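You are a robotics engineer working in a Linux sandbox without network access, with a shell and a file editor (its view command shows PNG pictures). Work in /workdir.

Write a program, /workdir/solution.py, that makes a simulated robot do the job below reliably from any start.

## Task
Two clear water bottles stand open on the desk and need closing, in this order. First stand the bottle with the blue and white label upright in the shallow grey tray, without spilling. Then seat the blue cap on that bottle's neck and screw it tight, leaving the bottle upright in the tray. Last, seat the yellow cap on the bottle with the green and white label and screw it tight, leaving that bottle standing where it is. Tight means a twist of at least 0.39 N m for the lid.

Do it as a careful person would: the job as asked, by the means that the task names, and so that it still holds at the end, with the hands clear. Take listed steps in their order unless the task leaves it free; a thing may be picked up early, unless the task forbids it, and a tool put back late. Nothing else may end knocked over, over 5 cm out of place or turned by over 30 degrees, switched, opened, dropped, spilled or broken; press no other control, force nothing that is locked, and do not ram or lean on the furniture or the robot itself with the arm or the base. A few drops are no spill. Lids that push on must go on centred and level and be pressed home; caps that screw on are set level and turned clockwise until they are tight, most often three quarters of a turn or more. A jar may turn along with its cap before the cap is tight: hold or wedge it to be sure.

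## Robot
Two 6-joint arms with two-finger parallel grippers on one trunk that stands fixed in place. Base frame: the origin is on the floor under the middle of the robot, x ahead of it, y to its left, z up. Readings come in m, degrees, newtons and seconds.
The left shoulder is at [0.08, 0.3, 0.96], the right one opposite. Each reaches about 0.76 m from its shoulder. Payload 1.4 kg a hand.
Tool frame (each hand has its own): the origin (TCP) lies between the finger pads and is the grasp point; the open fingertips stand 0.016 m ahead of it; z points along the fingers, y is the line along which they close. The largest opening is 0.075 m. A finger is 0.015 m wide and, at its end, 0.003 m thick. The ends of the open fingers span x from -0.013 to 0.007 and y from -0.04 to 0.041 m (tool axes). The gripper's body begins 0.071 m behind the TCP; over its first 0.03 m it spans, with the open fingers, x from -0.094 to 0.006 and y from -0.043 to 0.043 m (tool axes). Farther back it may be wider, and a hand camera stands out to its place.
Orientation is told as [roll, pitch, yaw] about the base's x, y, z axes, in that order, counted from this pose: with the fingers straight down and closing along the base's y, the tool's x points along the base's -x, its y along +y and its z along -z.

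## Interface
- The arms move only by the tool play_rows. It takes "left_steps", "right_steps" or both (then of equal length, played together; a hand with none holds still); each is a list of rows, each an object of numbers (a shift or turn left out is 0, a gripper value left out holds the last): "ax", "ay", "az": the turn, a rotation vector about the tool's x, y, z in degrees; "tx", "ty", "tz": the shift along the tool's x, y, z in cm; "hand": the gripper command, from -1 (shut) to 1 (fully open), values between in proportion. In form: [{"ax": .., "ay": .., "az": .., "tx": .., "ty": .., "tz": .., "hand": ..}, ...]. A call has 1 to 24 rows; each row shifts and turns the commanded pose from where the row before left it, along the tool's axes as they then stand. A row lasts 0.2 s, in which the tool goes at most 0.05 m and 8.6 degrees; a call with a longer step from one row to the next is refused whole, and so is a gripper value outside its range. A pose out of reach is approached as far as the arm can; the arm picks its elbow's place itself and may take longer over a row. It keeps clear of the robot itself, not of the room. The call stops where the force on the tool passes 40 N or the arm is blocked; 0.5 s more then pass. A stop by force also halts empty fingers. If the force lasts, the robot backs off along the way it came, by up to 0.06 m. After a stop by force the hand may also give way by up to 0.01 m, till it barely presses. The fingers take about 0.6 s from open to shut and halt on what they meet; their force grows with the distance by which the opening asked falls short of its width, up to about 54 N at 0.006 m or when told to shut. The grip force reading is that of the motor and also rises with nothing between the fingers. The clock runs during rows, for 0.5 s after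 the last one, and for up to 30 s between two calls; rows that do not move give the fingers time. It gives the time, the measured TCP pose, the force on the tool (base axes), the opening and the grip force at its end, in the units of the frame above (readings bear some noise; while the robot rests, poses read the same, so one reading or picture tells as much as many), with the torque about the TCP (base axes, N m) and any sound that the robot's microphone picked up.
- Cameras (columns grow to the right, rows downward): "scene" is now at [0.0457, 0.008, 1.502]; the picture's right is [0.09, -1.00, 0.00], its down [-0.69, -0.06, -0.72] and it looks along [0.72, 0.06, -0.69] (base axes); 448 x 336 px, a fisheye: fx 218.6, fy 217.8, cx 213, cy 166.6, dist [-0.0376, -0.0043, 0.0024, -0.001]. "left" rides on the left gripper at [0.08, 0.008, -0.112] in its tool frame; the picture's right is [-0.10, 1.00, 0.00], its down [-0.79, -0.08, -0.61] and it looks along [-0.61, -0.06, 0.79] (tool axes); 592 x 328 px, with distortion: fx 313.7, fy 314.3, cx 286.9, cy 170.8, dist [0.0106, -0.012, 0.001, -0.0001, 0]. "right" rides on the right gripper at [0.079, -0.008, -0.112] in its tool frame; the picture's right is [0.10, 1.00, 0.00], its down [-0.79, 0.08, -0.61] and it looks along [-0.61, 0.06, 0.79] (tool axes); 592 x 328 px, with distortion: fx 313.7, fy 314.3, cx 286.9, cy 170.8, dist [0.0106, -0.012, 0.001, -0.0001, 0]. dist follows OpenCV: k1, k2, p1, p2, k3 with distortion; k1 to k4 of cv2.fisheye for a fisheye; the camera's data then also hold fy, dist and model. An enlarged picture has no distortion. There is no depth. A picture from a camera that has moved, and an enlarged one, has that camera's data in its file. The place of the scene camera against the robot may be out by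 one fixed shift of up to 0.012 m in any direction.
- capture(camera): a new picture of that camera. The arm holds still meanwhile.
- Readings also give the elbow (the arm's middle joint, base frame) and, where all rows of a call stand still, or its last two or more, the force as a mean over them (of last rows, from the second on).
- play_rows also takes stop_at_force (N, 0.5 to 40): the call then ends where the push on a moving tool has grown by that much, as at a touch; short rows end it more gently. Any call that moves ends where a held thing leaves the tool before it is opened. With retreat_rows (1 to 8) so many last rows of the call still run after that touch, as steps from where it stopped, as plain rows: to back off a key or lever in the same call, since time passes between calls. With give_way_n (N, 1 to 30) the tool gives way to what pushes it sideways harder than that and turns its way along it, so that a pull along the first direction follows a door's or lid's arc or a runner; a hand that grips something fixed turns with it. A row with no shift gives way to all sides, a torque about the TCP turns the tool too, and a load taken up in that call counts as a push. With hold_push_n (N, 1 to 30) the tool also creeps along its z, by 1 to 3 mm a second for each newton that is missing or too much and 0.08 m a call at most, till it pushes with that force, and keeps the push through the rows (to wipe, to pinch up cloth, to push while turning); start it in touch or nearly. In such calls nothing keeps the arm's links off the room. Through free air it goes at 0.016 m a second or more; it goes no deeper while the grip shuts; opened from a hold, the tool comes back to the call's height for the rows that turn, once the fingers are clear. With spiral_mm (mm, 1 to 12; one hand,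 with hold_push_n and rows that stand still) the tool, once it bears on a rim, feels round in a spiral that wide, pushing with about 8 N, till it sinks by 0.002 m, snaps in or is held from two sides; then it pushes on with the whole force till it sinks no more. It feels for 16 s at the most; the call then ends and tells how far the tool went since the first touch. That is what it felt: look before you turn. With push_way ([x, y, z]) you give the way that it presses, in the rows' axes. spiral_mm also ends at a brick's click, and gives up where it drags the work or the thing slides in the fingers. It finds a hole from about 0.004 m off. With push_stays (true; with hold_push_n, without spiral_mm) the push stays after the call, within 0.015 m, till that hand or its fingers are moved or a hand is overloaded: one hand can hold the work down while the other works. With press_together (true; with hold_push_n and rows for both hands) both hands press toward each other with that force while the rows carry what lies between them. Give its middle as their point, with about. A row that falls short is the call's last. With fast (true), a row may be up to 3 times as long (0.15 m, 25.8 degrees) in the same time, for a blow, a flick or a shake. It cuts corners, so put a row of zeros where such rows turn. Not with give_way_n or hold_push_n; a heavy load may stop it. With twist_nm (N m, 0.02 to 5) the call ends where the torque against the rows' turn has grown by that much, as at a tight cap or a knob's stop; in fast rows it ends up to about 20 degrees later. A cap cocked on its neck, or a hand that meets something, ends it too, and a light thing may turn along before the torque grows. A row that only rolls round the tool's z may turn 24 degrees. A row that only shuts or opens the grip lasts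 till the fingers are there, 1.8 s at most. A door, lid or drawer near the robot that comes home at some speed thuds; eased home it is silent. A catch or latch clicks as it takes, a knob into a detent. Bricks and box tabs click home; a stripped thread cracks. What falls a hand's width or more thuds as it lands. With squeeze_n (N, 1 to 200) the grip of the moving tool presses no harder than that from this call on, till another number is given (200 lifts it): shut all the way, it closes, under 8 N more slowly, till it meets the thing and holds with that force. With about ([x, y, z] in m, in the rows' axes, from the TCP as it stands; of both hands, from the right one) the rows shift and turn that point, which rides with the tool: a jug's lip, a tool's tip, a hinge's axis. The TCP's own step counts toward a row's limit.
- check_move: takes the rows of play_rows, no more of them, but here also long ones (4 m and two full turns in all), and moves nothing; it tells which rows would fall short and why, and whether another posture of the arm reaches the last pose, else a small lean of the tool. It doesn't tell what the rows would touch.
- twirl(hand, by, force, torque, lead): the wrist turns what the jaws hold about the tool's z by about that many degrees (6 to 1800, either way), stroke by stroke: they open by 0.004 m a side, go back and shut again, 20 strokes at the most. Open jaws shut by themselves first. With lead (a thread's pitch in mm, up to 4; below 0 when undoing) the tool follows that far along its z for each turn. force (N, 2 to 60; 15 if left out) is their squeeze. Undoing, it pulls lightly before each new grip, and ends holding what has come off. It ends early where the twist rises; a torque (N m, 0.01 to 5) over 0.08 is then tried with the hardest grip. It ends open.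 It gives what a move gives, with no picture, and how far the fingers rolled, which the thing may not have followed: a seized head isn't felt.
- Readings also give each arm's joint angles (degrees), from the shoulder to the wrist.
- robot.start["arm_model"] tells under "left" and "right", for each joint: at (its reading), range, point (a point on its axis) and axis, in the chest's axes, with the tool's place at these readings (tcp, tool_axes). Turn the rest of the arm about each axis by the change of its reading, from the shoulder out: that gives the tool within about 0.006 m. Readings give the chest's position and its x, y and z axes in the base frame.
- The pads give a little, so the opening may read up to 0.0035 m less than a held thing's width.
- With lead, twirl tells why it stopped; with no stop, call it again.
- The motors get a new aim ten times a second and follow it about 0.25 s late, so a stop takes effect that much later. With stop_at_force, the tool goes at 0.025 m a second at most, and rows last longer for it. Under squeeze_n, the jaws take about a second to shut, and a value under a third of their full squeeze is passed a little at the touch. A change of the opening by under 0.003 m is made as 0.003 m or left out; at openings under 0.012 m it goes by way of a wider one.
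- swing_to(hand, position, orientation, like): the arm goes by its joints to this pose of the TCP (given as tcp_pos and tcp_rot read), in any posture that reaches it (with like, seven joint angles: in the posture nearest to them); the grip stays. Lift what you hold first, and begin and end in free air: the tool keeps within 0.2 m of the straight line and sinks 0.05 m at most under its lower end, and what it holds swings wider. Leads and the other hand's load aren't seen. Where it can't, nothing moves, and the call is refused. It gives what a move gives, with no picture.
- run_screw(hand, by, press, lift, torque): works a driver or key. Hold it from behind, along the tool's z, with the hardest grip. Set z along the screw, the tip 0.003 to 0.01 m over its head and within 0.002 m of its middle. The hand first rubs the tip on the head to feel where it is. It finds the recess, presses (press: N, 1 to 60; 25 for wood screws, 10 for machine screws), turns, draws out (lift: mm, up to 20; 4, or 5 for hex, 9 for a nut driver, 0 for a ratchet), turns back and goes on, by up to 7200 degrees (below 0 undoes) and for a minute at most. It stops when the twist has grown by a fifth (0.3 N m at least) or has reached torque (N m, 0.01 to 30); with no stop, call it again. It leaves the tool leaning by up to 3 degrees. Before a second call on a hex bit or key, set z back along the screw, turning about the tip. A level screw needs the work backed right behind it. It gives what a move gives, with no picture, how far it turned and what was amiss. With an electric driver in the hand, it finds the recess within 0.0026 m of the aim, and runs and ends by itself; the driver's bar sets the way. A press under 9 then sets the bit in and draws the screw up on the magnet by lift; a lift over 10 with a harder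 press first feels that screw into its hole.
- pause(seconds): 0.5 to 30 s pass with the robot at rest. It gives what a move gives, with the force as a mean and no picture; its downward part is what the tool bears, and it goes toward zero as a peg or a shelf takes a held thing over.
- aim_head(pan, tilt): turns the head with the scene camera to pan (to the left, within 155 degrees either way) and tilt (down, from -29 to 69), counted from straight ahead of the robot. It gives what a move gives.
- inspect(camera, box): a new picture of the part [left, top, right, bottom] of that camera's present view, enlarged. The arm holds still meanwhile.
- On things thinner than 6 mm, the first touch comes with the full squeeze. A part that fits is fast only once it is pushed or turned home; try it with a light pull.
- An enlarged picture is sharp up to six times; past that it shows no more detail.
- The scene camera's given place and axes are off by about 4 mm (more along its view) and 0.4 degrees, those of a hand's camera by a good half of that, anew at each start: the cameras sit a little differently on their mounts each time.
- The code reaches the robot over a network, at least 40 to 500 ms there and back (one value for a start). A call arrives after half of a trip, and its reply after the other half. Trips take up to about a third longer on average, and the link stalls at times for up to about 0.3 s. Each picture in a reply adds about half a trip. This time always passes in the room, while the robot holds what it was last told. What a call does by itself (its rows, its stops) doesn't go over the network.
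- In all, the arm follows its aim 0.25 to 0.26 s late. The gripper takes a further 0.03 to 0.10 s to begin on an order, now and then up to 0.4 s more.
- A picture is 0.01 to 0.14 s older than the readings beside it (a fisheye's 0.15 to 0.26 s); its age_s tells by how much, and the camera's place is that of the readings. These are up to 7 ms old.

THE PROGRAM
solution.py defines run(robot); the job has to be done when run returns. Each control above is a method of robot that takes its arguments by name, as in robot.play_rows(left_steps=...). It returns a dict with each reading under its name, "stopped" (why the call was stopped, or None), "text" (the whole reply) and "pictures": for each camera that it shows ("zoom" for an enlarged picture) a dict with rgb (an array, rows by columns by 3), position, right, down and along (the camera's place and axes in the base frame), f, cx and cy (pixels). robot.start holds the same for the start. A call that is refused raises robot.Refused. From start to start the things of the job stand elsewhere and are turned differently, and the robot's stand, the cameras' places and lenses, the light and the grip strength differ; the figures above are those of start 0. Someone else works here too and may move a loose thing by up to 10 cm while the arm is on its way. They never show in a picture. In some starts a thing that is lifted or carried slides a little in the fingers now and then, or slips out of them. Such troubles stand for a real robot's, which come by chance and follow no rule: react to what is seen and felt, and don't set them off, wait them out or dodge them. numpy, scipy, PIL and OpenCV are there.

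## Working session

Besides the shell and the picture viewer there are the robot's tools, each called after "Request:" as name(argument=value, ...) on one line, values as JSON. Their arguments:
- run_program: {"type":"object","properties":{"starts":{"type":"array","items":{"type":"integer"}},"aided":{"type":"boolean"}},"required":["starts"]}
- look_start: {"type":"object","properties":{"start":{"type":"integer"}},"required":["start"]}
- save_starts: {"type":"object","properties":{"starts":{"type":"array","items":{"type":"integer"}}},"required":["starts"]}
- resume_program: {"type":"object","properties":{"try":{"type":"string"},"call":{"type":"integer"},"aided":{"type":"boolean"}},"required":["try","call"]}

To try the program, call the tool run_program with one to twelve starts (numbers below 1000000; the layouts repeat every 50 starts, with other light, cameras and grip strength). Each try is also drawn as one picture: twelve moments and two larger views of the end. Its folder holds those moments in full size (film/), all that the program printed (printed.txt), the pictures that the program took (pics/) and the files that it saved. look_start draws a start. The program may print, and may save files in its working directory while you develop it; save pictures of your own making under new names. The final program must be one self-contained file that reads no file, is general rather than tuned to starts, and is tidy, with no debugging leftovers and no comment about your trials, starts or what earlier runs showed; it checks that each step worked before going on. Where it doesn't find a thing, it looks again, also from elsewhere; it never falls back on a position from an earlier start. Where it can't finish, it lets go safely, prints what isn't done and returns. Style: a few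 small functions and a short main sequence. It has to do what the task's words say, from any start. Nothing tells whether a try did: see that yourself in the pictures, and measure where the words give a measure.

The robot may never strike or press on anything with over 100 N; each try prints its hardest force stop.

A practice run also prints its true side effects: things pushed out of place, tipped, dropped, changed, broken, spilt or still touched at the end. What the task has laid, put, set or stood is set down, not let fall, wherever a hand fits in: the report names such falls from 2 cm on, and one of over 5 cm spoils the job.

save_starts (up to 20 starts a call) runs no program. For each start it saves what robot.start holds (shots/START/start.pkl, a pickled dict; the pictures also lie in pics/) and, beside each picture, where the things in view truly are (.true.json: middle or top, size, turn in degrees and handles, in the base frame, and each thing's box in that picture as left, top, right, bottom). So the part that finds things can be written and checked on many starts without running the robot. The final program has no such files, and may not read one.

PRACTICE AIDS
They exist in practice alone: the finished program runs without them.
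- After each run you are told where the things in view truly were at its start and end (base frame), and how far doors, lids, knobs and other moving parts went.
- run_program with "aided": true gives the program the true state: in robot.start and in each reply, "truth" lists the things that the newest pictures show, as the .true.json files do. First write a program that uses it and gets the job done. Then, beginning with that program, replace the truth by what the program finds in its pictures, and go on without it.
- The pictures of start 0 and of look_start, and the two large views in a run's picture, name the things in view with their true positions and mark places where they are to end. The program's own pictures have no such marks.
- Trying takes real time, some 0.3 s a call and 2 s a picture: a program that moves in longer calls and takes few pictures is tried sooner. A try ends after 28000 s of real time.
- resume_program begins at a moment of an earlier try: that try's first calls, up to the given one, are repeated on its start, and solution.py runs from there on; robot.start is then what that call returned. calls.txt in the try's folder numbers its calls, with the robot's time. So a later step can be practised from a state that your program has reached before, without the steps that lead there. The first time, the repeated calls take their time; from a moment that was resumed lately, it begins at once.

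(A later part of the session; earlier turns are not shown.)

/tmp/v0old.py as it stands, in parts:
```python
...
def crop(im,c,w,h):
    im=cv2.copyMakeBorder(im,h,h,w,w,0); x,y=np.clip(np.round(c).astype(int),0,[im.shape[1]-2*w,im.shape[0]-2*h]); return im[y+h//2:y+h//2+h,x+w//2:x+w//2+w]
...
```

View /workdir/runs/050_start431/film.png

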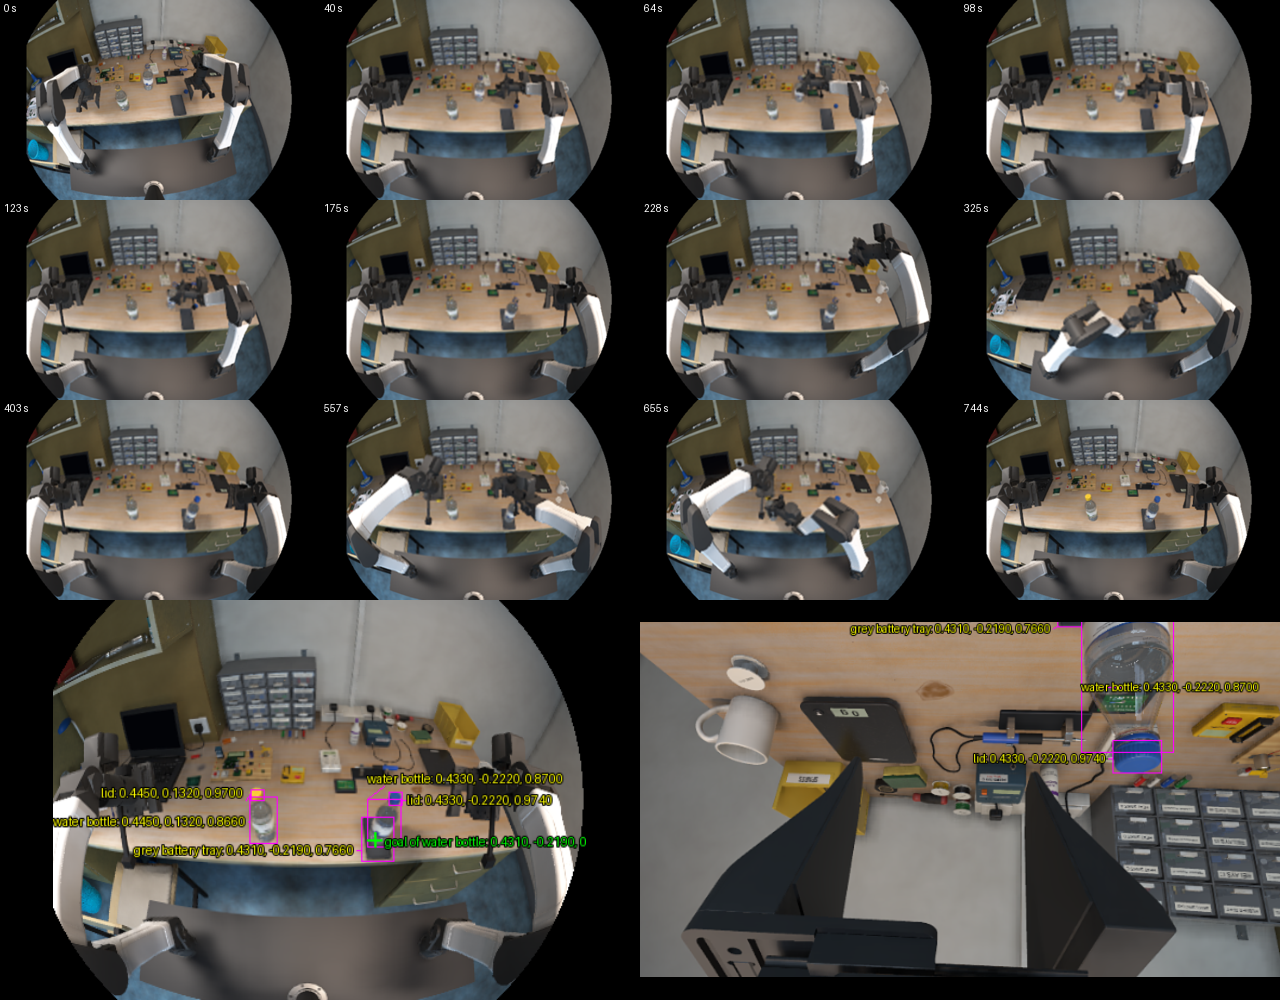

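Request:
run_program(starts=[40,41,42,43,44,45,46,47,48,49])

```text
start 40: the program ran to its end; ended at 496 s after 322 calls; force stops 0; side effects: none; picture: runs/051_start40/film.png
truly, at the start (base frame, m): water bottle middle [0.551, 0.124, 0.866], turned -157.0 degrees; grey battery tray top [0.43, -0.11, 0.763], turned 0.0 degrees; water bottle middle [0.411, 0.211, 0.866], turned -111.0 degrees; lid middle [0.53, 0.28, 0.766], turned -90.0 degrees; lid middle [0.53, -0.19, 0.766], turned -90.0 degrees; grey battery tray middle [0.43, -0.11, 0.766], turned 0.0 degrees; soldering iron middle [0.711, -0.155, 0.799], turned -90.0 degrees; yellow battery tester middle [0.695, 0.155, 0.774], turned -94.0 degrees; empty white reel middle [0.585, -0.595, 0.772], turned -70.0 degrees; soldering iron rest middle [0.71, -0.14, 0.783], turned -90.0 degrees; top desk drawer middle [0.535, -0.519, 0.618], slid to 0.0 (shut 0.0, open 0.36); experiment board middle [0.75, 0.36, 0.78], turned -87.0 degrees; green practice board middle [0.645, -0.035, 0.774], turned -90.0 degrees; transistor bag middle [0.657, 0.55, 0.765]; steel board holder middle [0.645, -0.035, 0.767], turned -90.0 degrees; kitchen scale middle [0.76, -0.47, 0.769], turned -90.0 degrees
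truly, at the end (base frame, m): water bottle middle [0.427, -0.116, 0.87], turned -172.0 degrees; water bottle middle [0.402, 0.223, 0.866], turned -107.0 degrees; lid middle [0.402, 0.223, 0.97], turned 94.0 degrees; lid middle [0.427, -0.116, 0.974], turned -54.0 degrees; grey battery tray middle [0.432, -0.111, 0.766], turned 0.0 degrees
truly, parts that move: top desk drawer slides from 0 (shut) to 360 (open) mm: 0 at the start, 0 to 0 on the way, 0 at the end; yellow bell button slides from 0 (shut) to 2 (open) mm: -0 at the start, -0 to -0 on the way, -0 at the end; yellow propeller turns from 0 (shut) to 360 (open) degrees: -0 at the start, -0 to -0 on the way, -0 at the end; servo dial turns from 0 (shut) to 180 (open) degrees: 0 at the start, 0 to 0 on the way, 0 at the end; servo arm turns from 0 (shut) to 180 (open) degrees: 0 at the start, 0 to 0 on the way, 0 at the end; motor switch slides from 0 (shut) to 12 (open) mm: 0 at the start, 0 to 0 on the way, 0 at the end; board power switch slides from 0 (shut) to 12 (open) mm: 0 at the start, 0 to 0 on the way, 0 at the end; test button slides from 0 (shut) to 2 (open) mm: -0 at the start, -0 to -0 on the way, -0 at the end
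all done

start 41: the program ran to its end; ended at 449 s after 299 calls; force stops 0; side effects: none; picture: runs/051_start41/film.png
truly, at the start (base frame, m): water bottle middle [0.465, -0.011, 0.866], turned 53.0 degrees; grey battery tray top [0.43, -0.16, 0.763], turned 0.0 degrees; water bottle middle [0.44, 0.106, 0.866], turned -176.0 degrees; lid middle [0.53, -0.24, 0.766], turned -90.0 degrees; grey battery tray middle [0.43, -0.16, 0.766], turned 0.0 degrees; lid middle [0.53, 0.23, 0.766], turned -90.0 degrees; yellow bell button middle [0.702, 0.273, 0.779], slid to -0.0 (shut 0.0, open 0.002); soldering iron middle [0.711, -0.205, 0.799], turned -90.0 degrees; green practice board middle [0.645, -0.085, 0.774], turned -90.0 degrees; steel board holder middle [0.645, -0.085, 0.767], turned -90.0 degrees; soldering iron rest middle [0.71, -0.19, 0.783], turned -90.0 degrees; test button middle [0.676, 0.088, 0.78], slid to -0.0 (shut 0.0, open 0.002); experiment board middle [0.75, 0.31, 0.78], turned -87.0 degrees; yellow battery tester middle [0.695, 0.105, 0.774], turned -94.0 degrees; top desk drawer middle [0.535, -0.569, 0.618], slid to 0.0 (shut 0.0, open 0.36); blue nine volt battery middle [0.797, 0.411, 0.801], turned -87.0 degrees
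truly, at the end (base frame, m): water bottle middle [0.441, -0.167, 0.87], turned 45.0 degrees; grey battery tray top [0.431, -0.162, 0.763], turned 0.0 degrees; water bottle middle [0.433, 0.113, 0.866], turned -174.0 degrees; lid middle [0.441, -0.167, 0.974], turned -65.0 degrees; lid middle [0.433, 0.113, 0.97], turned 8.0 degrees; grey battery tray middle [0.431, -0.162, 0.766], turned 0.0 degrees
truly, parts that move: yellow bell button slides from 0 (shut) to 2 (open) mm: -0 at the start, -0 to -0 on the way, -0 at the end; test button slides from 0 (shut) to 2 (open) mm: -0 at the start, -0 to -0 on the way, -0 at the end; top desk drawer slides from 0 (shut) to 360 (open) mm: 0 at the start, 0 to 0 on the way, 0 at the end; tester contact spring slides from 0 (shut) to 2 (open) mm: -0 at the start, -0 to -0 on the way, -0 at the end; servo dial turns from 0 (shut) to 180 (open) degrees: 0 at the start, 0 to 0 on the way, 0 at the end; second bay contact spring slides from 0 (shut) to 2 (open) mm: -0 at the start, -0 to -0 on the way, -0 at the end; first bay contact spring slides from 0 (shut) to 2 (open) mm: -0 at the start, -0 to -0 on the way, -0 at the end; servo arm turns from 0 (shut) to 180 (open) degrees: 0 at the start, 0 to 0 on the way, 0 at the end
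all done

start 42: the program ran to its end; ended at 482 s after 321 calls; force stops 0; side effects: none; picture: runs/051_start42/film.png
truly, at the start (base frame, m): water bottle middle [0.485, -0.006, 0.866], turned -178.0 degrees; grey battery tray top [0.43, -0.11, 0.763], turned 0.0 degrees; water bottle middle [0.428, 0.293, 0.866], turned -59.0 degrees; grey battery tray middle [0.43, -0.11, 0.766], turned 0.0 degrees; lid middle [0.53, 0.28, 0.766], turned -90.0 degrees; soldering iron middle [0.711, -0.155, 0.799], turned -90.0 degrees; empty white reel middle [0.585, -0.595, 0.772], turned -70.0 degrees; top desk drawer middle [0.535, -0.519, 0.618], slid to 0.0 (shut 0.0, open 0.36); soldering iron rest middle [0.71, -0.14, 0.783], turned -90.0 degrees; green practice board middle [0.645, -0.035, 0.774], turned -90.0 degrees; steel board holder middle [0.645, -0.035, 0.767], turned -90.0 degrees; kitchen scale middle [0.76, -0.47, 0.769], turned -90.0 degrees; test button middle [0.676, 0.138, 0.78], slid to -0.0 (shut 0.0, open 0.002); yellow battery tester middle [0.695, 0.155, 0.774], turned -94.0 degrees; soldering iron lead middle [0.823, -0.284, 0.766]
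truly, at the end (base frame, m): water bottle middle [0.442, -0.113, 0.87], turned 175.0 degrees; grey battery tray top [0.433, -0.109, 0.763], turned 0.0 degrees; water bottle middle [0.416, 0.297, 0.866], turned -49.0 degrees; lid middle [0.416, 0.297, 0.97], turned 84.0 degrees; lid middle [0.442, -0.113, 0.974], turned -53.0 degrees; grey battery tray middle [0.433, -0.109, 0.766], turned 0.0 degrees
truly, parts that move: top desk drawer slides from 0 (shut) to 360 (open) mm: 0 at the start, 0 to 0 on the way, 0 at the end; test button slides from 0 (shut) to 2 (open) mm: -0 at the start, -0 to -0 on the way, -0 at the end; tester contact spring slides from 0 (shut) to 2 (open) mm: -0 at the start, -0 to -0 on the way, -0 at the end; yellow bell button slides from 0 (shut) to 2 (open) mm: -0 at the start, -0 to -0 on the way, -0 at the end; yellow propeller turns from 0 (shut) to 360 (open) degrees: -0 at the start, -0 to -0 on the way, -0 at the end; servo dial turns from 0 (shut) to 180 (open) degrees: 0 at the start, 0 to 0 on the way, 0 at the end; second bay contact spring slides from 0 (shut) to 2 (open) mm: -0 at the start, -0 to -0 on the way, -0 at the end; first bay contact spring slides from 0 (shut) to 2 (open) mm: -0 at the start, -0 to -0 on the way, -0 at the end
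all done

start 43: the program ran to its end; ended at 500 s after 320 calls; force stops 0; side effects: none; picture: runs/051_start43/film.png
truly, at the start (base frame, m): water bottle middle [0.571, 0.019, 0.866], turned 112.0 degrees; grey battery tray top [0.43, -0.16, 0.763], turned 0.0 degrees; water bottle middle [0.378, 0.071, 0.866], turned 145.0 degrees; lid middle [0.53, -0.24, 0.766], turned -90.0 degrees; lid middle [0.53, 0.23, 0.766], turned -90.0 degrees; grey battery tray middle [0.43, -0.16, 0.766], turned 0.0 degrees; soldering iron middle [0.711, -0.205, 0.799], turned -90.0 degrees; green practice board middle [0.645, -0.085, 0.774], turned -90.0 degrees; transistor bag middle [0.657, 0.5, 0.765]; steel board holder middle [0.645, -0.085, 0.767], turned -90.0 degrees; soldering iron rest middle [0.71, -0.19, 0.783], turned -90.0 degrees; test button middle [0.676, 0.088, 0.78], slid to -0.0 (shut 0.0, open 0.002); experiment board middle [0.75, 0.31, 0.78], turned -87.0 degrees; yellow battery tester middle [0.695, 0.105, 0.774], turned -94.0 degrees; top desk drawer middle [0.535, -0.569, 0.618], slid to 0.0 (shut 0.0, open 0.36); kitchen scale tare button middle [0.674, -0.575, 0.779], slid to -0.0 (shut 0.0, open 0.002)
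truly, at the end (base frame, m): water bottle middle [0.429, -0.167, 0.87], turned 96.0 degrees; water bottle middle [0.374, 0.078, 0.866], turned 139.0 degrees; lid middle [0.429, -0.167, 0.974], turned -31.0 degrees; lid middle [0.374, 0.078, 0.97], turned -17.0 degrees; grey battery tray middle [0.433, -0.161, 0.766], turned -1.0 degrees
truly, parts that move: test button slides from 0 (shut) to 2 (open) mm: -0 at the start, -0 to -0 on the way, -0 at the end; top desk drawer slides from 0 (shut) to 360 (open) mm: 0 at the start, 0 to 0 on the way, 0 at the end; kitchen scale tare button slides from 0 (shut) to 2 (open) mm: -0 at the start, -0 to -0 on the way, -0 at the end; yellow bell button slides from 0 (shut) to 2 (open) mm: -0 at the start, -0 to -0 on the way, -0 at the end; yellow propeller turns from 0 (shut) to 360 (open) degrees: -0 at the start, -0 to -0 on the way, -0 at the end; tester contact spring slides from 0 (shut) to 2 (open) mm: -0 at the start, -0 to -0 on the way, -0 at the end; servo arm turns from 0 (shut) to 180 (open) degrees: 0 at the start, 0 to 0 on the way, 0 at the end; first bay contact spring slides from 0 (shut) to 2 (open) mm: -0 at the start, -0 to -0 on the way, -0 at the end
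all done

start 44: the program ran to its end; ended at 525 s after 303 calls; force stops 0; side effects: none; picture: runs/051_start44/film.png
truly, at the start (base frame, m): water bottle middle [0.501, 0.036, 0.866], turned 20.0 degrees; grey battery tray top [0.48, -0.11, 0.763], turned 0.0 degrees; water bottle middle [0.443, 0.24, 0.866], turned 128.0 degrees; grey battery tray middle [0.48, -0.11, 0.766], turned 0.0 degrees; lid middle [0.58, -0.19, 0.766], turned -90.0 degrees; lid middle [0.58, 0.28, 0.766], turned -90.0 degrees; soldering iron middle [0.761, -0.155, 0.799], turned -90.0 degrees; top desk drawer middle [0.585, -0.519, 0.618], slid to 0.0 (shut 0.0, open 0.36); empty white reel middle [0.635, -0.595, 0.772], turned -70.0 degrees; soldering iron rest middle [0.76, -0.14, 0.783], turned -90.0 degrees; green practice board middle [0.695, -0.035, 0.774], turned -90.0 degrees; steel board holder middle [0.695, -0.035, 0.767], turned -90.0 degrees
truly, at the end (base frame, m): water bottle middle [0.492, -0.115, 0.87], turned 1.0 degrees; grey battery tray top [0.482, -0.11, 0.763], turned 0.0 degrees; water bottle middle [0.436, 0.245, 0.866], turned 135.0 degrees; lid middle [0.436, 0.245, 0.97], turned 72.0 degrees; lid middle [0.492, -0.116, 0.974], turned -50.0 degrees; grey battery tray middle [0.482, -0.11, 0.766], turned 0.0 degrees
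truly, parts that move: top desk drawer slides from 0 (shut) to 360 (open) mm: 0 at the start, 0 to 0 on the way, 0 at the end; test button slides from 0 (shut) to 2 (open) mm: -0 at the start, -0 to -0 on the way, -0 at the end; yellow bell button slides from 0 (shut) to 2 (open) mm: -0 at the start, -0 to -0 on the way, -0 at the end; servo dial turns from 0 (shut) to 180 (open) degrees: 0 at the start, 0 to 0 on the way, 0 at the end; second bay contact spring slides from 0 (shut) to 2 (open) mm: -0 at the start, -0 to -0 on the way, -0 at the end; first bay contact spring slides from 0 (shut) to 2 (open) mm: -0 at the start, -0 to -0 on the way, -0 at the end; motor switch slides from 0 (shut) to 12 (open) mm: 0 at the start, 0 to 0 on the way, 0 at the end; tester contact spring slides from 0 (shut) to 2 (open) mm: -0 at the start, -0 to -0 on the way, -0 at the end
all done

start 45: the program ran to its end; ended at 470 s after 286 calls; force stops 0; side effects: none; picture: runs/051_start45/film.png
truly, at the start (base frame, m): water bottle middle [0.496, -0.028, 0.866], turned -19.0 degrees; grey battery tray top [0.48, -0.16, 0.763], turned 0.0 degrees; water bottle middle [0.475, 0.121, 0.866], turned -57.0 degrees; grey battery tray middle [0.48, -0.16, 0.766], turned 0.0 degrees; lid middle [0.58, -0.24, 0.766], turned -90.0 degrees; lid middle [0.58, 0.23, 0.766], turned -90.0 degrees; soldering iron middle [0.761, -0.205, 0.799], turned -90.0 degrees; green practice board middle [0.695, -0.085, 0.774], turned -90.0 degrees; steel board holder middle [0.695, -0.085, 0.767], turned -90.0 degrees; soldering iron rest middle [0.76, -0.19, 0.783], turned -90.0 degrees; test button middle [0.726, 0.088, 0.78], slid to -0.0 (shut 0.0, open 0.002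); yellow battery tester middle [0.745, 0.105, 0.774], turned -94.0 degrees; experiment board middle [0.8, 0.31, 0.78], turned -87.0 degrees; top desk drawer middle [0.585, -0.569, 0.618], slid to 0.0 (shut 0.0, open 0.36); empty white reel middle [0.635, -0.645, 0.772], turned -70.0 degrees
truly, at the end (base frame, m): water bottle middle [0.495, -0.166, 0.87], turned -24.0 degrees; grey battery tray top [0.483, -0.161, 0.763], turned 0.0 degrees; water bottle middle [0.47, 0.129, 0.866], turned -57.0 degrees; lid middle [0.495, -0.166, 0.974], turned -10.0 degrees; lid middle [0.47, 0.129, 0.97], turned 18.0 degrees; grey battery tray middle [0.483, -0.161, 0.766], turned 0.0 degrees
truly, parts that move: test button slides from 0 (shut) to 2 (open) mm: -0 at the start, -0 to -0 on the way, -0 at the end; top desk drawer slides from 0 (shut) to 360 (open) mm: 0 at the start, 0 to 0 on the way, 0 at the end; yellow propeller turns from 0 (shut) to 360 (open) degrees: -0 at the start, -0 to -0 on the way, -0 at the end; servo dial turns from 0 (shut) to 180 (open) degrees: 0 at the start, 0 to 0 on the way, 0 at the end; second bay contact spring slides from 0 (shut) to 2 (open) mm: -0 at the start, -0 to -0 on the way, -0 at the end; first bay contact spring slides from 0 (shut) to 2 (open) mm: -0 at the start, -0 to -0 on the way, -0 at the end; tester contact spring slides from 0 (shut) to 2 (open) mm: -0 at the start, -0 to -0 on the way, -0 at the end; yellow bell button slides from 0 (shut) to 2 (open) mm: -0 at the start, -0 to -0 on the way, -0 at the end
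all done

start 46: the program ran to its end; ended at 564 s after 364 calls; force stops 0; side effects: none; picture: runs/051_start46/film.png
truly, at the start (base frame, m): water bottle middle [0.474, -0.024, 0.866], turned -23.0 degrees; grey battery tray top [0.43, -0.16, 0.763], turned 0.0 degrees; water bottle middle [0.457, 0.179, 0.866], turned 50.0 degrees; lid middle [0.53, -0.24, 0.766], turned -90.0 degrees; grey battery tray middle [0.43, -0.16, 0.766], turned 0.0 degrees; lid middle [0.53, 0.23, 0.766], turned -90.0 degrees; yellow bell button middle [0.702, 0.273, 0.779], slid to -0.0 (shut 0.0, open 0.002); soldering iron middle [0.711, -0.205, 0.799], turned -90.0 degrees; green practice board middle [0.645, -0.085, 0.774], turned -90.0 degrees; steel board holder middle [0.645, -0.085, 0.767], turned -90.0 degrees; soldering iron rest middle [0.71, -0.19, 0.783], turned -90.0 degrees; test button middle [0.676, 0.088, 0.78], slid to -0.0 (shut 0.0, open 0.002); yellow battery tester middle [0.695, 0.105, 0.774], turned -94.0 degrees; experiment board middle [0.75, 0.31, 0.78], turned -87.0 degrees; top desk drawer middle [0.535, -0.569, 0.618], slid to 0.0 (shut 0.0, open 0.36); empty white reel middle [0.585, -0.645, 0.772], turned -70.0 degrees
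truly, at the end (base frame, m): water bottle middle [0.433, -0.166, 0.87], turned -40.0 degrees; grey battery tray top [0.432, -0.161, 0.763], turned 0.0 degrees; water bottle middle [0.453, 0.187, 0.866], turned 45.0 degrees; lid middle [0.453, 0.187, 0.97], turned 128.0 degrees; lid middle [0.433, -0.166, 0.974], turned -59.0 degrees; grey battery tray middle [0.432, -0.161, 0.766], turned 0.0 degrees
truly, parts that move: yellow bell button slides from 0 (shut) to 2 (open) mm: -0 at the start, -0 to -0 on the way, -0 at the end; test button slides from 0 (shut) to 2 (open) mm: -0 at the start, -0 to -0 on the way, -0 at the end; top desk drawer slides from 0 (shut) to 360 (open) mm: 0 at the start, 0 to 0 on the way, 0 at the end; yellow propeller turns from 0 (shut) to 360 (open) degrees: -0 at the start, -0 to -0 on the way, -0 at the end; servo dial turns from 0 (shut) to 180 (open) degrees: 0 at the start, 0 to 0 on the way, 0 at the end; second bay contact spring slides from 0 (shut) to 2 (open) mm: -0 at the start, -0 to -0 on the way, -0 at the end; first bay contact spring slides from 0 (shut) to 2 (open) mm: -0 at the start, -0 to -0 on the way, -0 at the end; tester contact spring slides from 0 (shut) to 2 (open) mm: -0 at the start, -0 to -0 on the way, -0 at the end
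all done

start 47: the program ran to its end; ended at 588 s after 339 calls; force stops 0; side effects: none; picture: runs/051_start47/film.png
truly, at the start (base frame, m): water bottle middle [0.527, 0.085, 0.866], turned 21.0 degrees; grey battery tray top [0.48, -0.16, 0.763], turned 0.0 degrees; water bottle middle [0.422, 0.187, 0.866], turned 83.0 degrees; grey battery tray middle [0.48, -0.16, 0.766], turned 0.0 degrees; lid middle [0.58, -0.24, 0.766], turned -90.0 degrees; lid middle [0.58, 0.23, 0.766], turned -90.0 degrees; yellow bell button middle [0.752, 0.273, 0.779], slid to -0.0 (shut 0.0, open 0.002); soldering iron middle [0.761, -0.205, 0.799], turned -90.0 degrees; green practice board middle [0.695, -0.085, 0.774], turned -90.0 degrees; steel board holder middle [0.695, -0.085, 0.767], turned -90.0 degrees; soldering iron rest middle [0.76, -0.19, 0.783], turned -90.0 degrees; test button middle [0.726, 0.088, 0.78], slid to -0.0 (shut 0.0, open 0.002); yellow battery tester middle [0.745, 0.105, 0.774], turned -94.0 degrees; experiment board middle [0.8, 0.31, 0.78], turned -87.0 degrees; top desk drawer middle [0.585, -0.569, 0.618], slid to 0.0 (shut 0.0, open 0.36); empty white reel middle [0.635, -0.645, 0.772], turned -70.0 degrees
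truly, at the end (base frame, m): water bottle middle [0.482, -0.169, 0.87], turned -5.0 degrees; grey battery tray top [0.481, -0.164, 0.763], turned -1.0 degrees; water bottle middle [0.413, 0.197, 0.866], turned 99.0 degrees; lid middle [0.413, 0.197, 0.97], turned 52.0 degrees; lid middle [0.482, -0.169, 0.974], turned -29.0 degrees; grey battery tray middle [0.481, -0.164, 0.766], turned -1.0 degrees
truly, parts that move: yellow bell button slides from 0 (shut) to 2 (open) mm: -0 at the start, -0 to -0 on the way, -0 at the end; test button slides from 0 (shut) to 2 (open) mm: -0 at the start, -0 to -0 on the way, -0 at the end; top desk drawer slides from 0 (shut) to 360 (open) mm: 0 at the start, 0 to 0 on the way, 0 at the end; yellow propeller turns from 0 (shut) to 360 (open) degrees: -0 at the start, -0 to -0 on the way, -0 at the end; servo dial turns from 0 (shut) to 180 (open) degrees: 0 at the start, 0 to 0 on the way, 0 at the end; motor switch slides from 0 (shut) to 12 (open) mm: 0 at the start, 0 to 0 on the way, 0 at the end; second bay contact spring slides from 0 (shut) to 2 (open) mm: -0 at the start, -0 to -0 on the way, -0 at the end; first bay contact spring slides from 0 (shut) to 2 (open) mm: -0 at the start, -0 to -0 on the way, -0 at the end
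trouble: the blue bottle slid in the fingers
all done

start 48: the program ran to its end; ended at 477 s after 282 calls; force stops 0; side effects: none; picture: runs/051_start48/film.png
truly, at the start (base frame, m): water bottle middle [0.548, -0.037, 0.866], turned -175.0 degrees; grey battery tray top [0.43, -0.16, 0.763], turned 0.0 degrees; water bottle middle [0.447, 0.058, 0.866], turned 113.0 degrees; lid middle [0.53, -0.24, 0.766], turned -90.0 degrees; grey battery tray middle [0.43, -0.16, 0.766], turned 0.0 degrees; lid middle [0.53, 0.23, 0.766], turned -90.0 degrees; yellow bell button middle [0.702, 0.273, 0.779], slid to -0.0 (shut 0.0, open 0.002); soldering iron middle [0.711, -0.205, 0.799], turned -90.0 degrees; green practice board middle [0.645, -0.085, 0.774], turned -90.0 degrees; steel board holder middle [0.645, -0.085, 0.767], turned -90.0 degrees; soldering iron rest middle [0.71, -0.19, 0.783], turned -90.0 degrees; yellow battery tester middle [0.695, 0.105, 0.774], turned -94.0 degrees; experiment board middle [0.75, 0.31, 0.78], turned -87.0 degrees; top desk drawer middle [0.535, -0.569, 0.618], slid to 0.0 (shut 0.0, open 0.36); kitchen scale tare button middle [0.674, -0.575, 0.779], slid to -0.0 (shut 0.0, open 0.002); empty white reel middle [0.585, -0.645, 0.772], turned -70.0 degrees
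truly, at the end (base frame, m): water bottle middle [0.432, -0.166, 0.87], turned 178.0 degrees; water bottle middle [0.449, 0.062, 0.866], turned 119.0 degrees; lid middle [0.432, -0.166, 0.974], turned -69.0 degrees; lid middle [0.449, 0.062, 0.97], turned -2.0 degrees; grey battery tray middle [0.433, -0.161, 0.766], turned 0.0 degrees
truly, parts that move: yellow bell button slides from 0 (shut) to 2 (open) mm: -0 at the start, -0 to -0 on the way, -0 at the end; top desk drawer slides from 0 (shut) to 360 (open) mm: 0 at the start, 0 to 0 on the way, 0 at the end; kitchen scale tare button slides from 0 (shut) to 2 (open) mm: -0 at the start, -0 to -0 on the way, -0 at the end; first bay contact spring slides from 0 (shut) to 2 (open) mm: -0 at the start, -0 to -0 on the way, -0 at the end; test button slides from 0 (shut) to 2 (open) mm: -0 at the start, -0 to -0 on the way, -0 at the end; tester contact spring slides from 0 (shut) to 2 (open) mm: -0 at the start, -0 to -0 on the way, -0 at the end; yellow propeller turns from 0 (shut) to 360 (open) degrees: -0 at the start, -0 to -0 on the way, -0 at the end; second bay contact spring slides from 0 (shut) to 2 (open) mm: -0 at the start, -0 to -0 on the way, -0 at the end
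all done

start 49: the program ran to its end; ended at 487 s after 309 calls; force stops 0; side effects: none; picture: runs/051_start49/film.png
truly, at the start (base frame, m): water bottle middle [0.467, -0.113, 0.866], turned -17.0 degrees; grey battery tray top [0.43, -0.21, 0.763], turned 0.0 degrees; water bottle middle [0.377, 0.185, 0.866], turned 153.0 degrees; grey battery tray middle [0.43, -0.21, 0.766], turned 0.0 degrees; lid middle [0.53, -0.29, 0.766], turned -90.0 degrees; lid middle [0.53, 0.18, 0.766], turned -90.0 degrees; green practice board middle [0.645, -0.135, 0.774], turned -90.0 degrees; steel board holder middle [0.645, -0.135, 0.767], turned -90.0 degrees; servo dial middle [0.702, 0.27, 0.79], turned to 0.0 degrees (shut 0.0, open 180.0); soldering iron middle [0.711, -0.255, 0.799], turned -90.0 degrees; yellow bell button middle [0.702, 0.223, 0.779], slid to -0.0 (shut 0.0, open 0.002); soldering iron rest middle [0.71, -0.24, 0.783], turned -90.0 degrees; experiment board middle [0.75, 0.26, 0.78], turned -87.0 degrees; test button middle [0.676, 0.038, 0.78], slid to -0.0 (shut 0.0, open 0.002); yellow battery tester middle [0.695, 0.055, 0.774], turned -94.0 degrees; blue nine volt battery middle [0.797, 0.361, 0.801], turned -87.0 degrees
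truly, at the end (base frame, m): water bottle middle [0.432, -0.218, 0.87], turned -34.0 degrees; water bottle middle [0.365, 0.194, 0.866], turned 166.0 degrees; lid middle [0.365, 0.194, 0.97], turned 68.0 degrees; lid middle [0.432, -0.218, 0.974], turned -68.0 degrees; grey battery tray middle [0.432, -0.215, 0.766], turned -1.0 degrees
truly, parts that move: servo dial turns from 0 (shut) to 180 (open) degrees: 0 at the start, 0 to 0 on the way, 0 at the end; yellow bell button slides from 0 (shut) to 2 (open) mm: -0 at the start, -0 to -0 on the way, -0 at the end; test button slides from 0 (shut) to 2 (open) mm: -0 at the start, -0 to -0 on the way, -0 at the end; top desk drawer slides from 0 (shut) to 360 (open) mm: 0 at the start, 0 to 0 on the way, 0 at the end; kitchen scale tare button slides from 0 (shut) to 2 (open) mm: -0 at the start, -0 to -0 on the way, -0 at the end; second bay contact spring slides from 0 (shut) to 2 (open) mm: -0 at the start, -0 to -0 on the way, -0 at the end; first bay contact spring slides from 0 (shut) to 2 (open) mm: -0 at the start, -0 to -0 on the way, -0 at the end; tester contact spring slides from 0 (shut) to 2 (open) mm: -0 at the start, -0 to -0 on the way, -0 at the end
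all done
```

View /workdir/runs/051_start47/film.png

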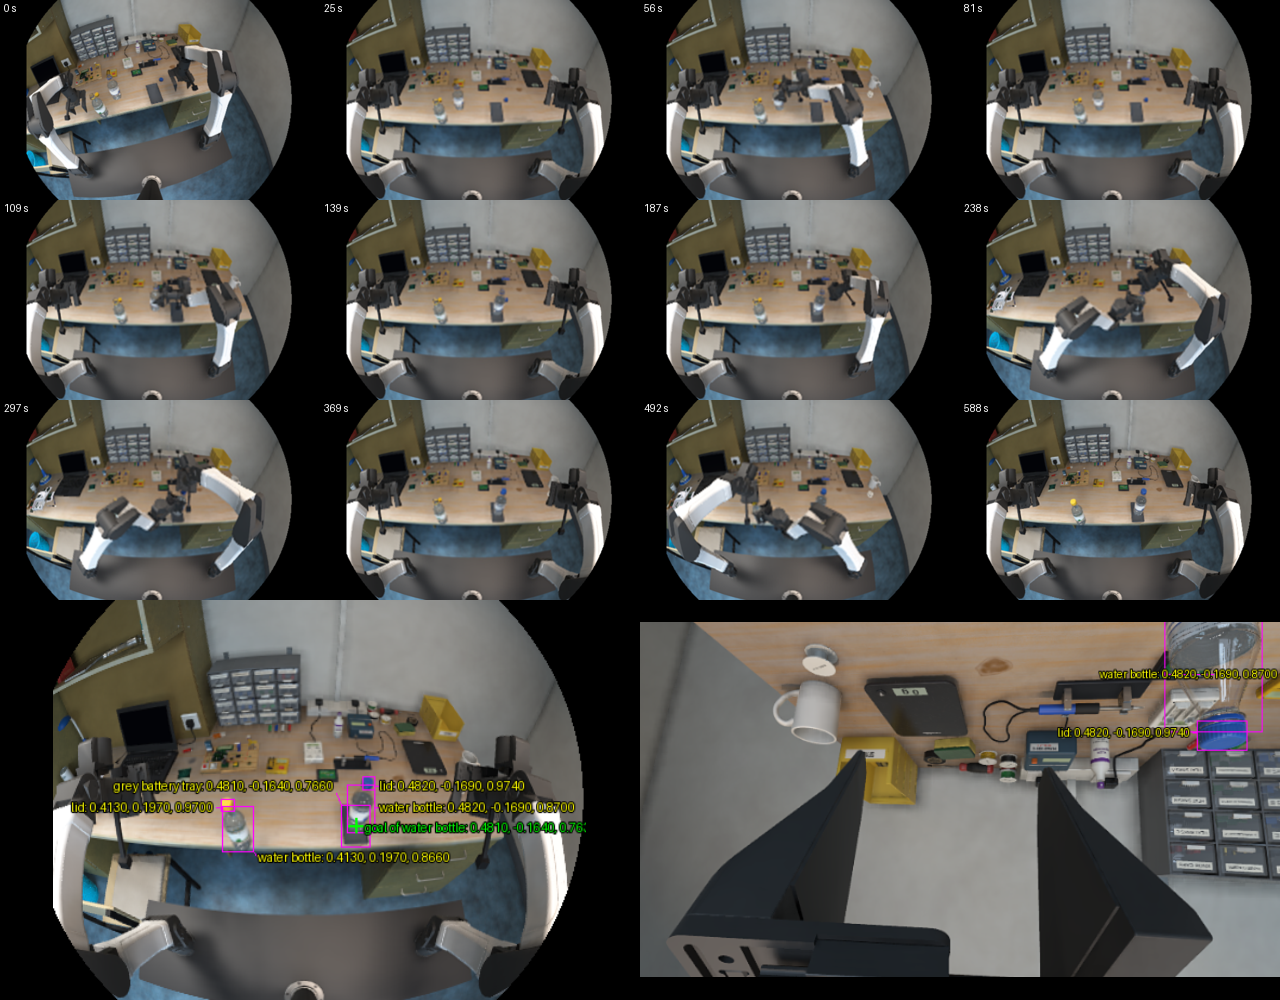

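```bash
cd /workdir; ls runs/051_start47 runs/051_start47/film; head -c 1500 runs/051_start47/calls.txt; echo; grep -n -i "twist\|torque" runs/051_start47/calls.txt | cut -c1-330 | head -30
```

```text
runs/051_start47:
calls.txt
film
film.png
pics
printed.txt
solution.py

runs/051_start47/film:
00_0s.png
01_25s.png
02_56s.png
03_81s.png
04_109s.png
05_139s.png
06_187s.png
07_238s.png
08_297s.png
09_369s.png
10_492s.png
11_588s.png
1 4.2 s play_rows
2 6.7 s play_rows
3 7.7 s swing_to
4 10.9 s play_rows
5 13.5 s play_rows
6 14.5 s swing_to
7 15.9 s aim_head
8 18.2 s pause
9 18.6 s capture
10 19.0 s inspect
11 19.5 s inspect
12 20.0 s inspect
13 21.7 s inspect
14 23.3 s inspect
15 25.2 s inspect
16 26.2 s inspect
17 27.8 s inspect
18 29.5 s inspect
19 31.6 s play_rows
20 37.5 s play_rows
21 38.7 s play_rows
22 39.0 s inspect
23 41.2 s play_rows
24 41.6 s inspect
25 43.9 s play_rows
26 45.3 s play_rows
27 47.4 s play_rows
28 50.3 s play_rows
29 50.6 s inspect
30 51.8 s play_rows
31 53.0 s play_rows
32 55.0 s play_rows
33 56.2 s play_rows
34 58.2 s play_rows
35 60.2 s play_rows
36 61.2 s play_rows
37 63.4 s play_rows
38 69.3 s play_rows
39 70.3 s play_rows
40 71.3 s swing_to
41 71.6 s inspect
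42 72.1 s inspect
43 72.5 s inspect
44 73.8 s inspect
45 75.2 s inspect
46 76.7 s inspect
47 77.5 s inspect
48 79.2 s inspect
49 80.7 s inspect
50 82.8 s play_rows
51 88.7 s play_rows
52 89.9 s play_rows
53 90.2 s inspect
54 92.2 s play_rows
55 93.3 s play_rows
56 93.5 s inspect
57 95.8 s play_rows
58 97.2 s play_rows
59 99.2 s play_rows
60 101.8 s play_rows
61 102.1 s inspect
62 104.1 s play_rows
63 104.4 s inspect
64 106.3 s play_rows
65 106.6 s inspect
66 108.6 s play_rows
67 108.8 s inspect
68 110.8 s play_rows
69 111.1 s inspect
70 113.1 s play_rows
71 113.4 s inspect
72 115.3 s play_rows
73 115.6 s inspect
74 117.6 s play_rows
75 117.9 s inspect
76 119.0 s play_rows
77 119.3 s inspect
78 122.5 s play_rows
79 124.
```

```bash
cd /workdir; python3 - <<'E'
import glob
from PIL import Image, ImageDraw
ims=[]
for s in range(40,50):
    f=sorted(glob.glob(f'runs/051_start{s}/film/11_*.png'))[0]
    im=Image.open(f).convert('RGB'); w,h=im.size
    c=im.crop((int(w*.25),int(h*.36),int(w*.72),int(h*.70))).resize((630,342),Image.LANCZOS)
    ImageDraw.Draw(c).text((4,4),str(s),fill='red'); ims.append(c)
M=Image.new('RGB',(1260,342*5))
for i,c in enumerate(ims): M.paste(c,(630*(i%2),342*(i//2)))
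M.save('ends_051.png')
E
cmp solution.py runs/051_start49/solution.py && echo same
grep -n "TWIST\|torque grew" solution.py; grep -nE "open\(|pickle|truth|print\(" solution.py; cat runs/051_start4*/printed.txt; python3 -m pyflakes solution.py 2>&1 | head
```

```text
same
486:                if 'torque grew' in stopped:
1006:STROKE, TWIST, HOLD_DOWN = 50, 0.6, 4.0  # degrees, N m, N
1080:    return arm.play(arm.joints_at(way), twist_nm=TWIST)
1195:            print('trouble:', trouble)
1219:    print('not done: ' + '; '.join(name for name, _ in steps) if steps else 'all done')
all done
all done
all done
all done
all done
all done
all done
trouble: the blue bottle slid in the fingers
all done
all done
all done
python3.13: No module named pyflakes
```

View /workdir/ends_051.png

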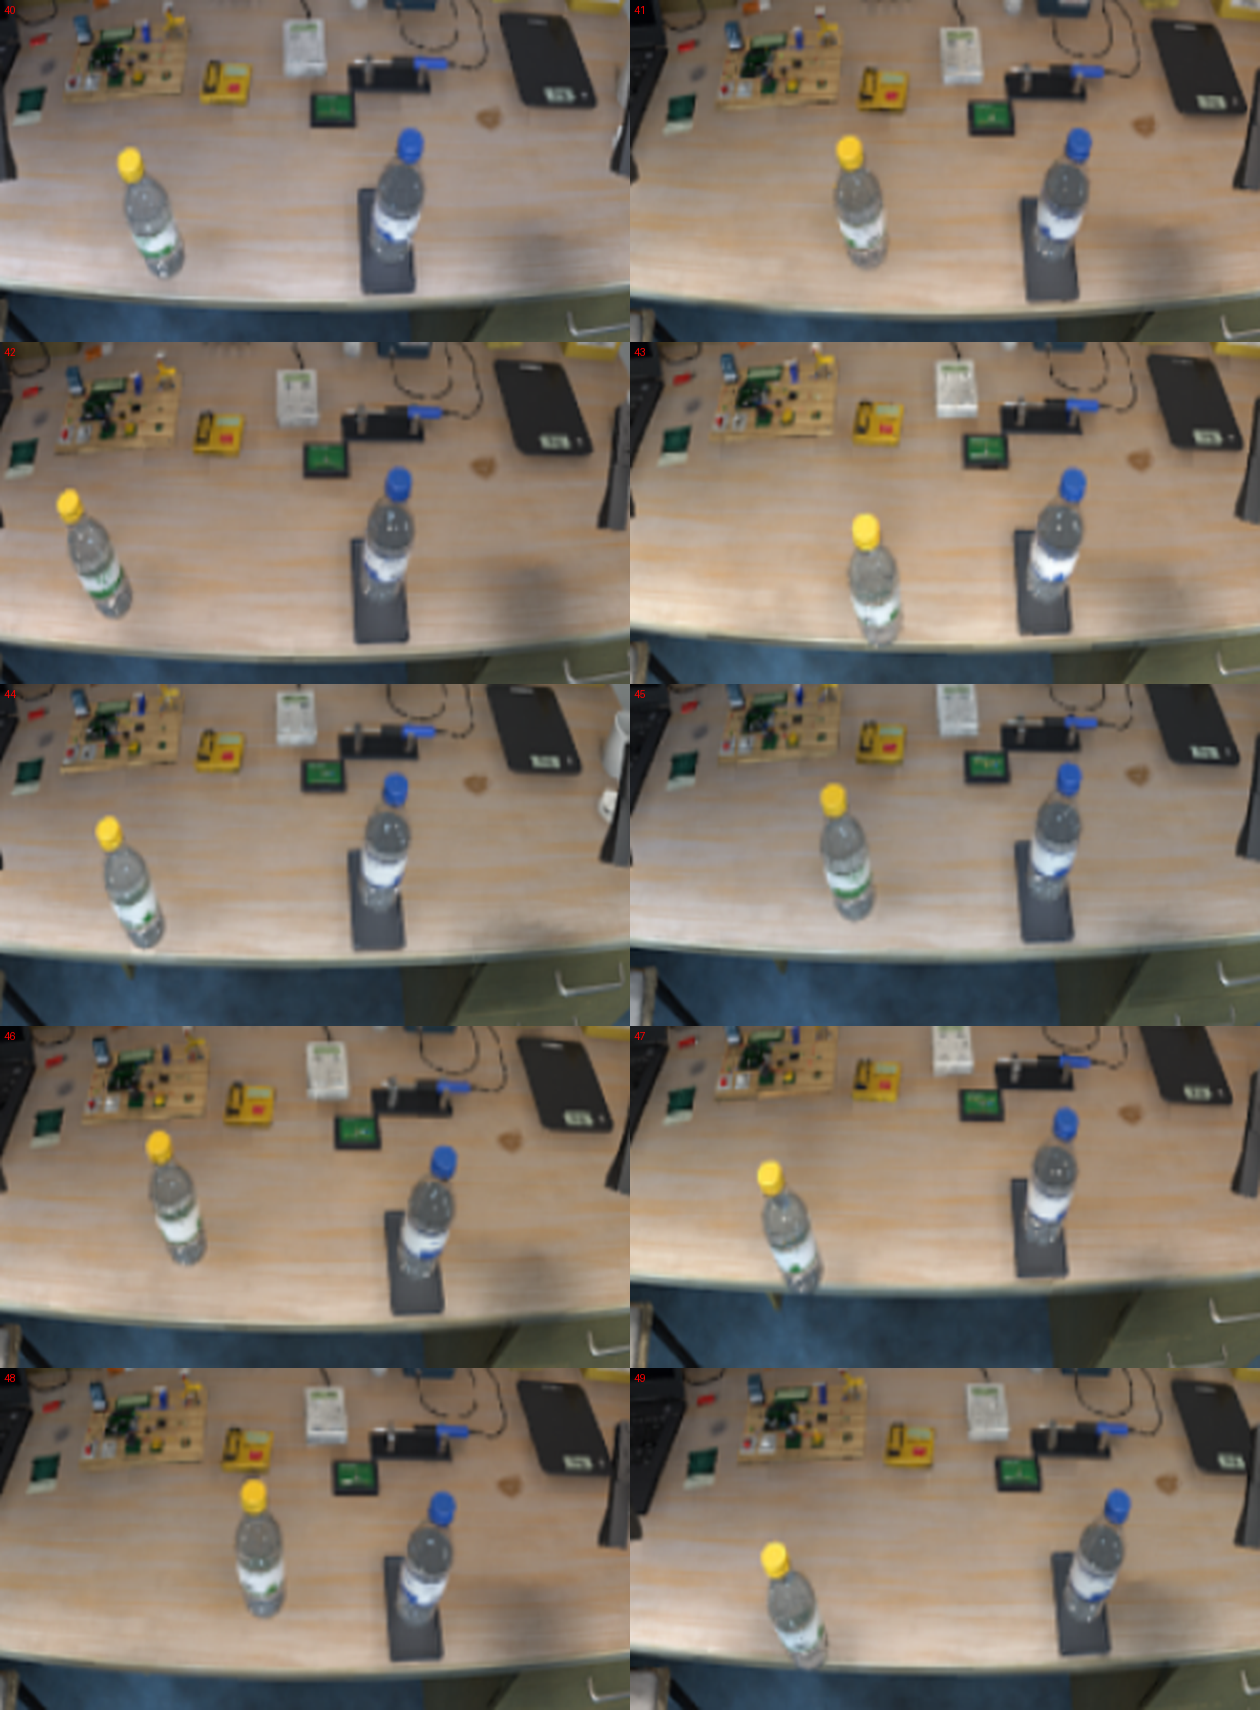

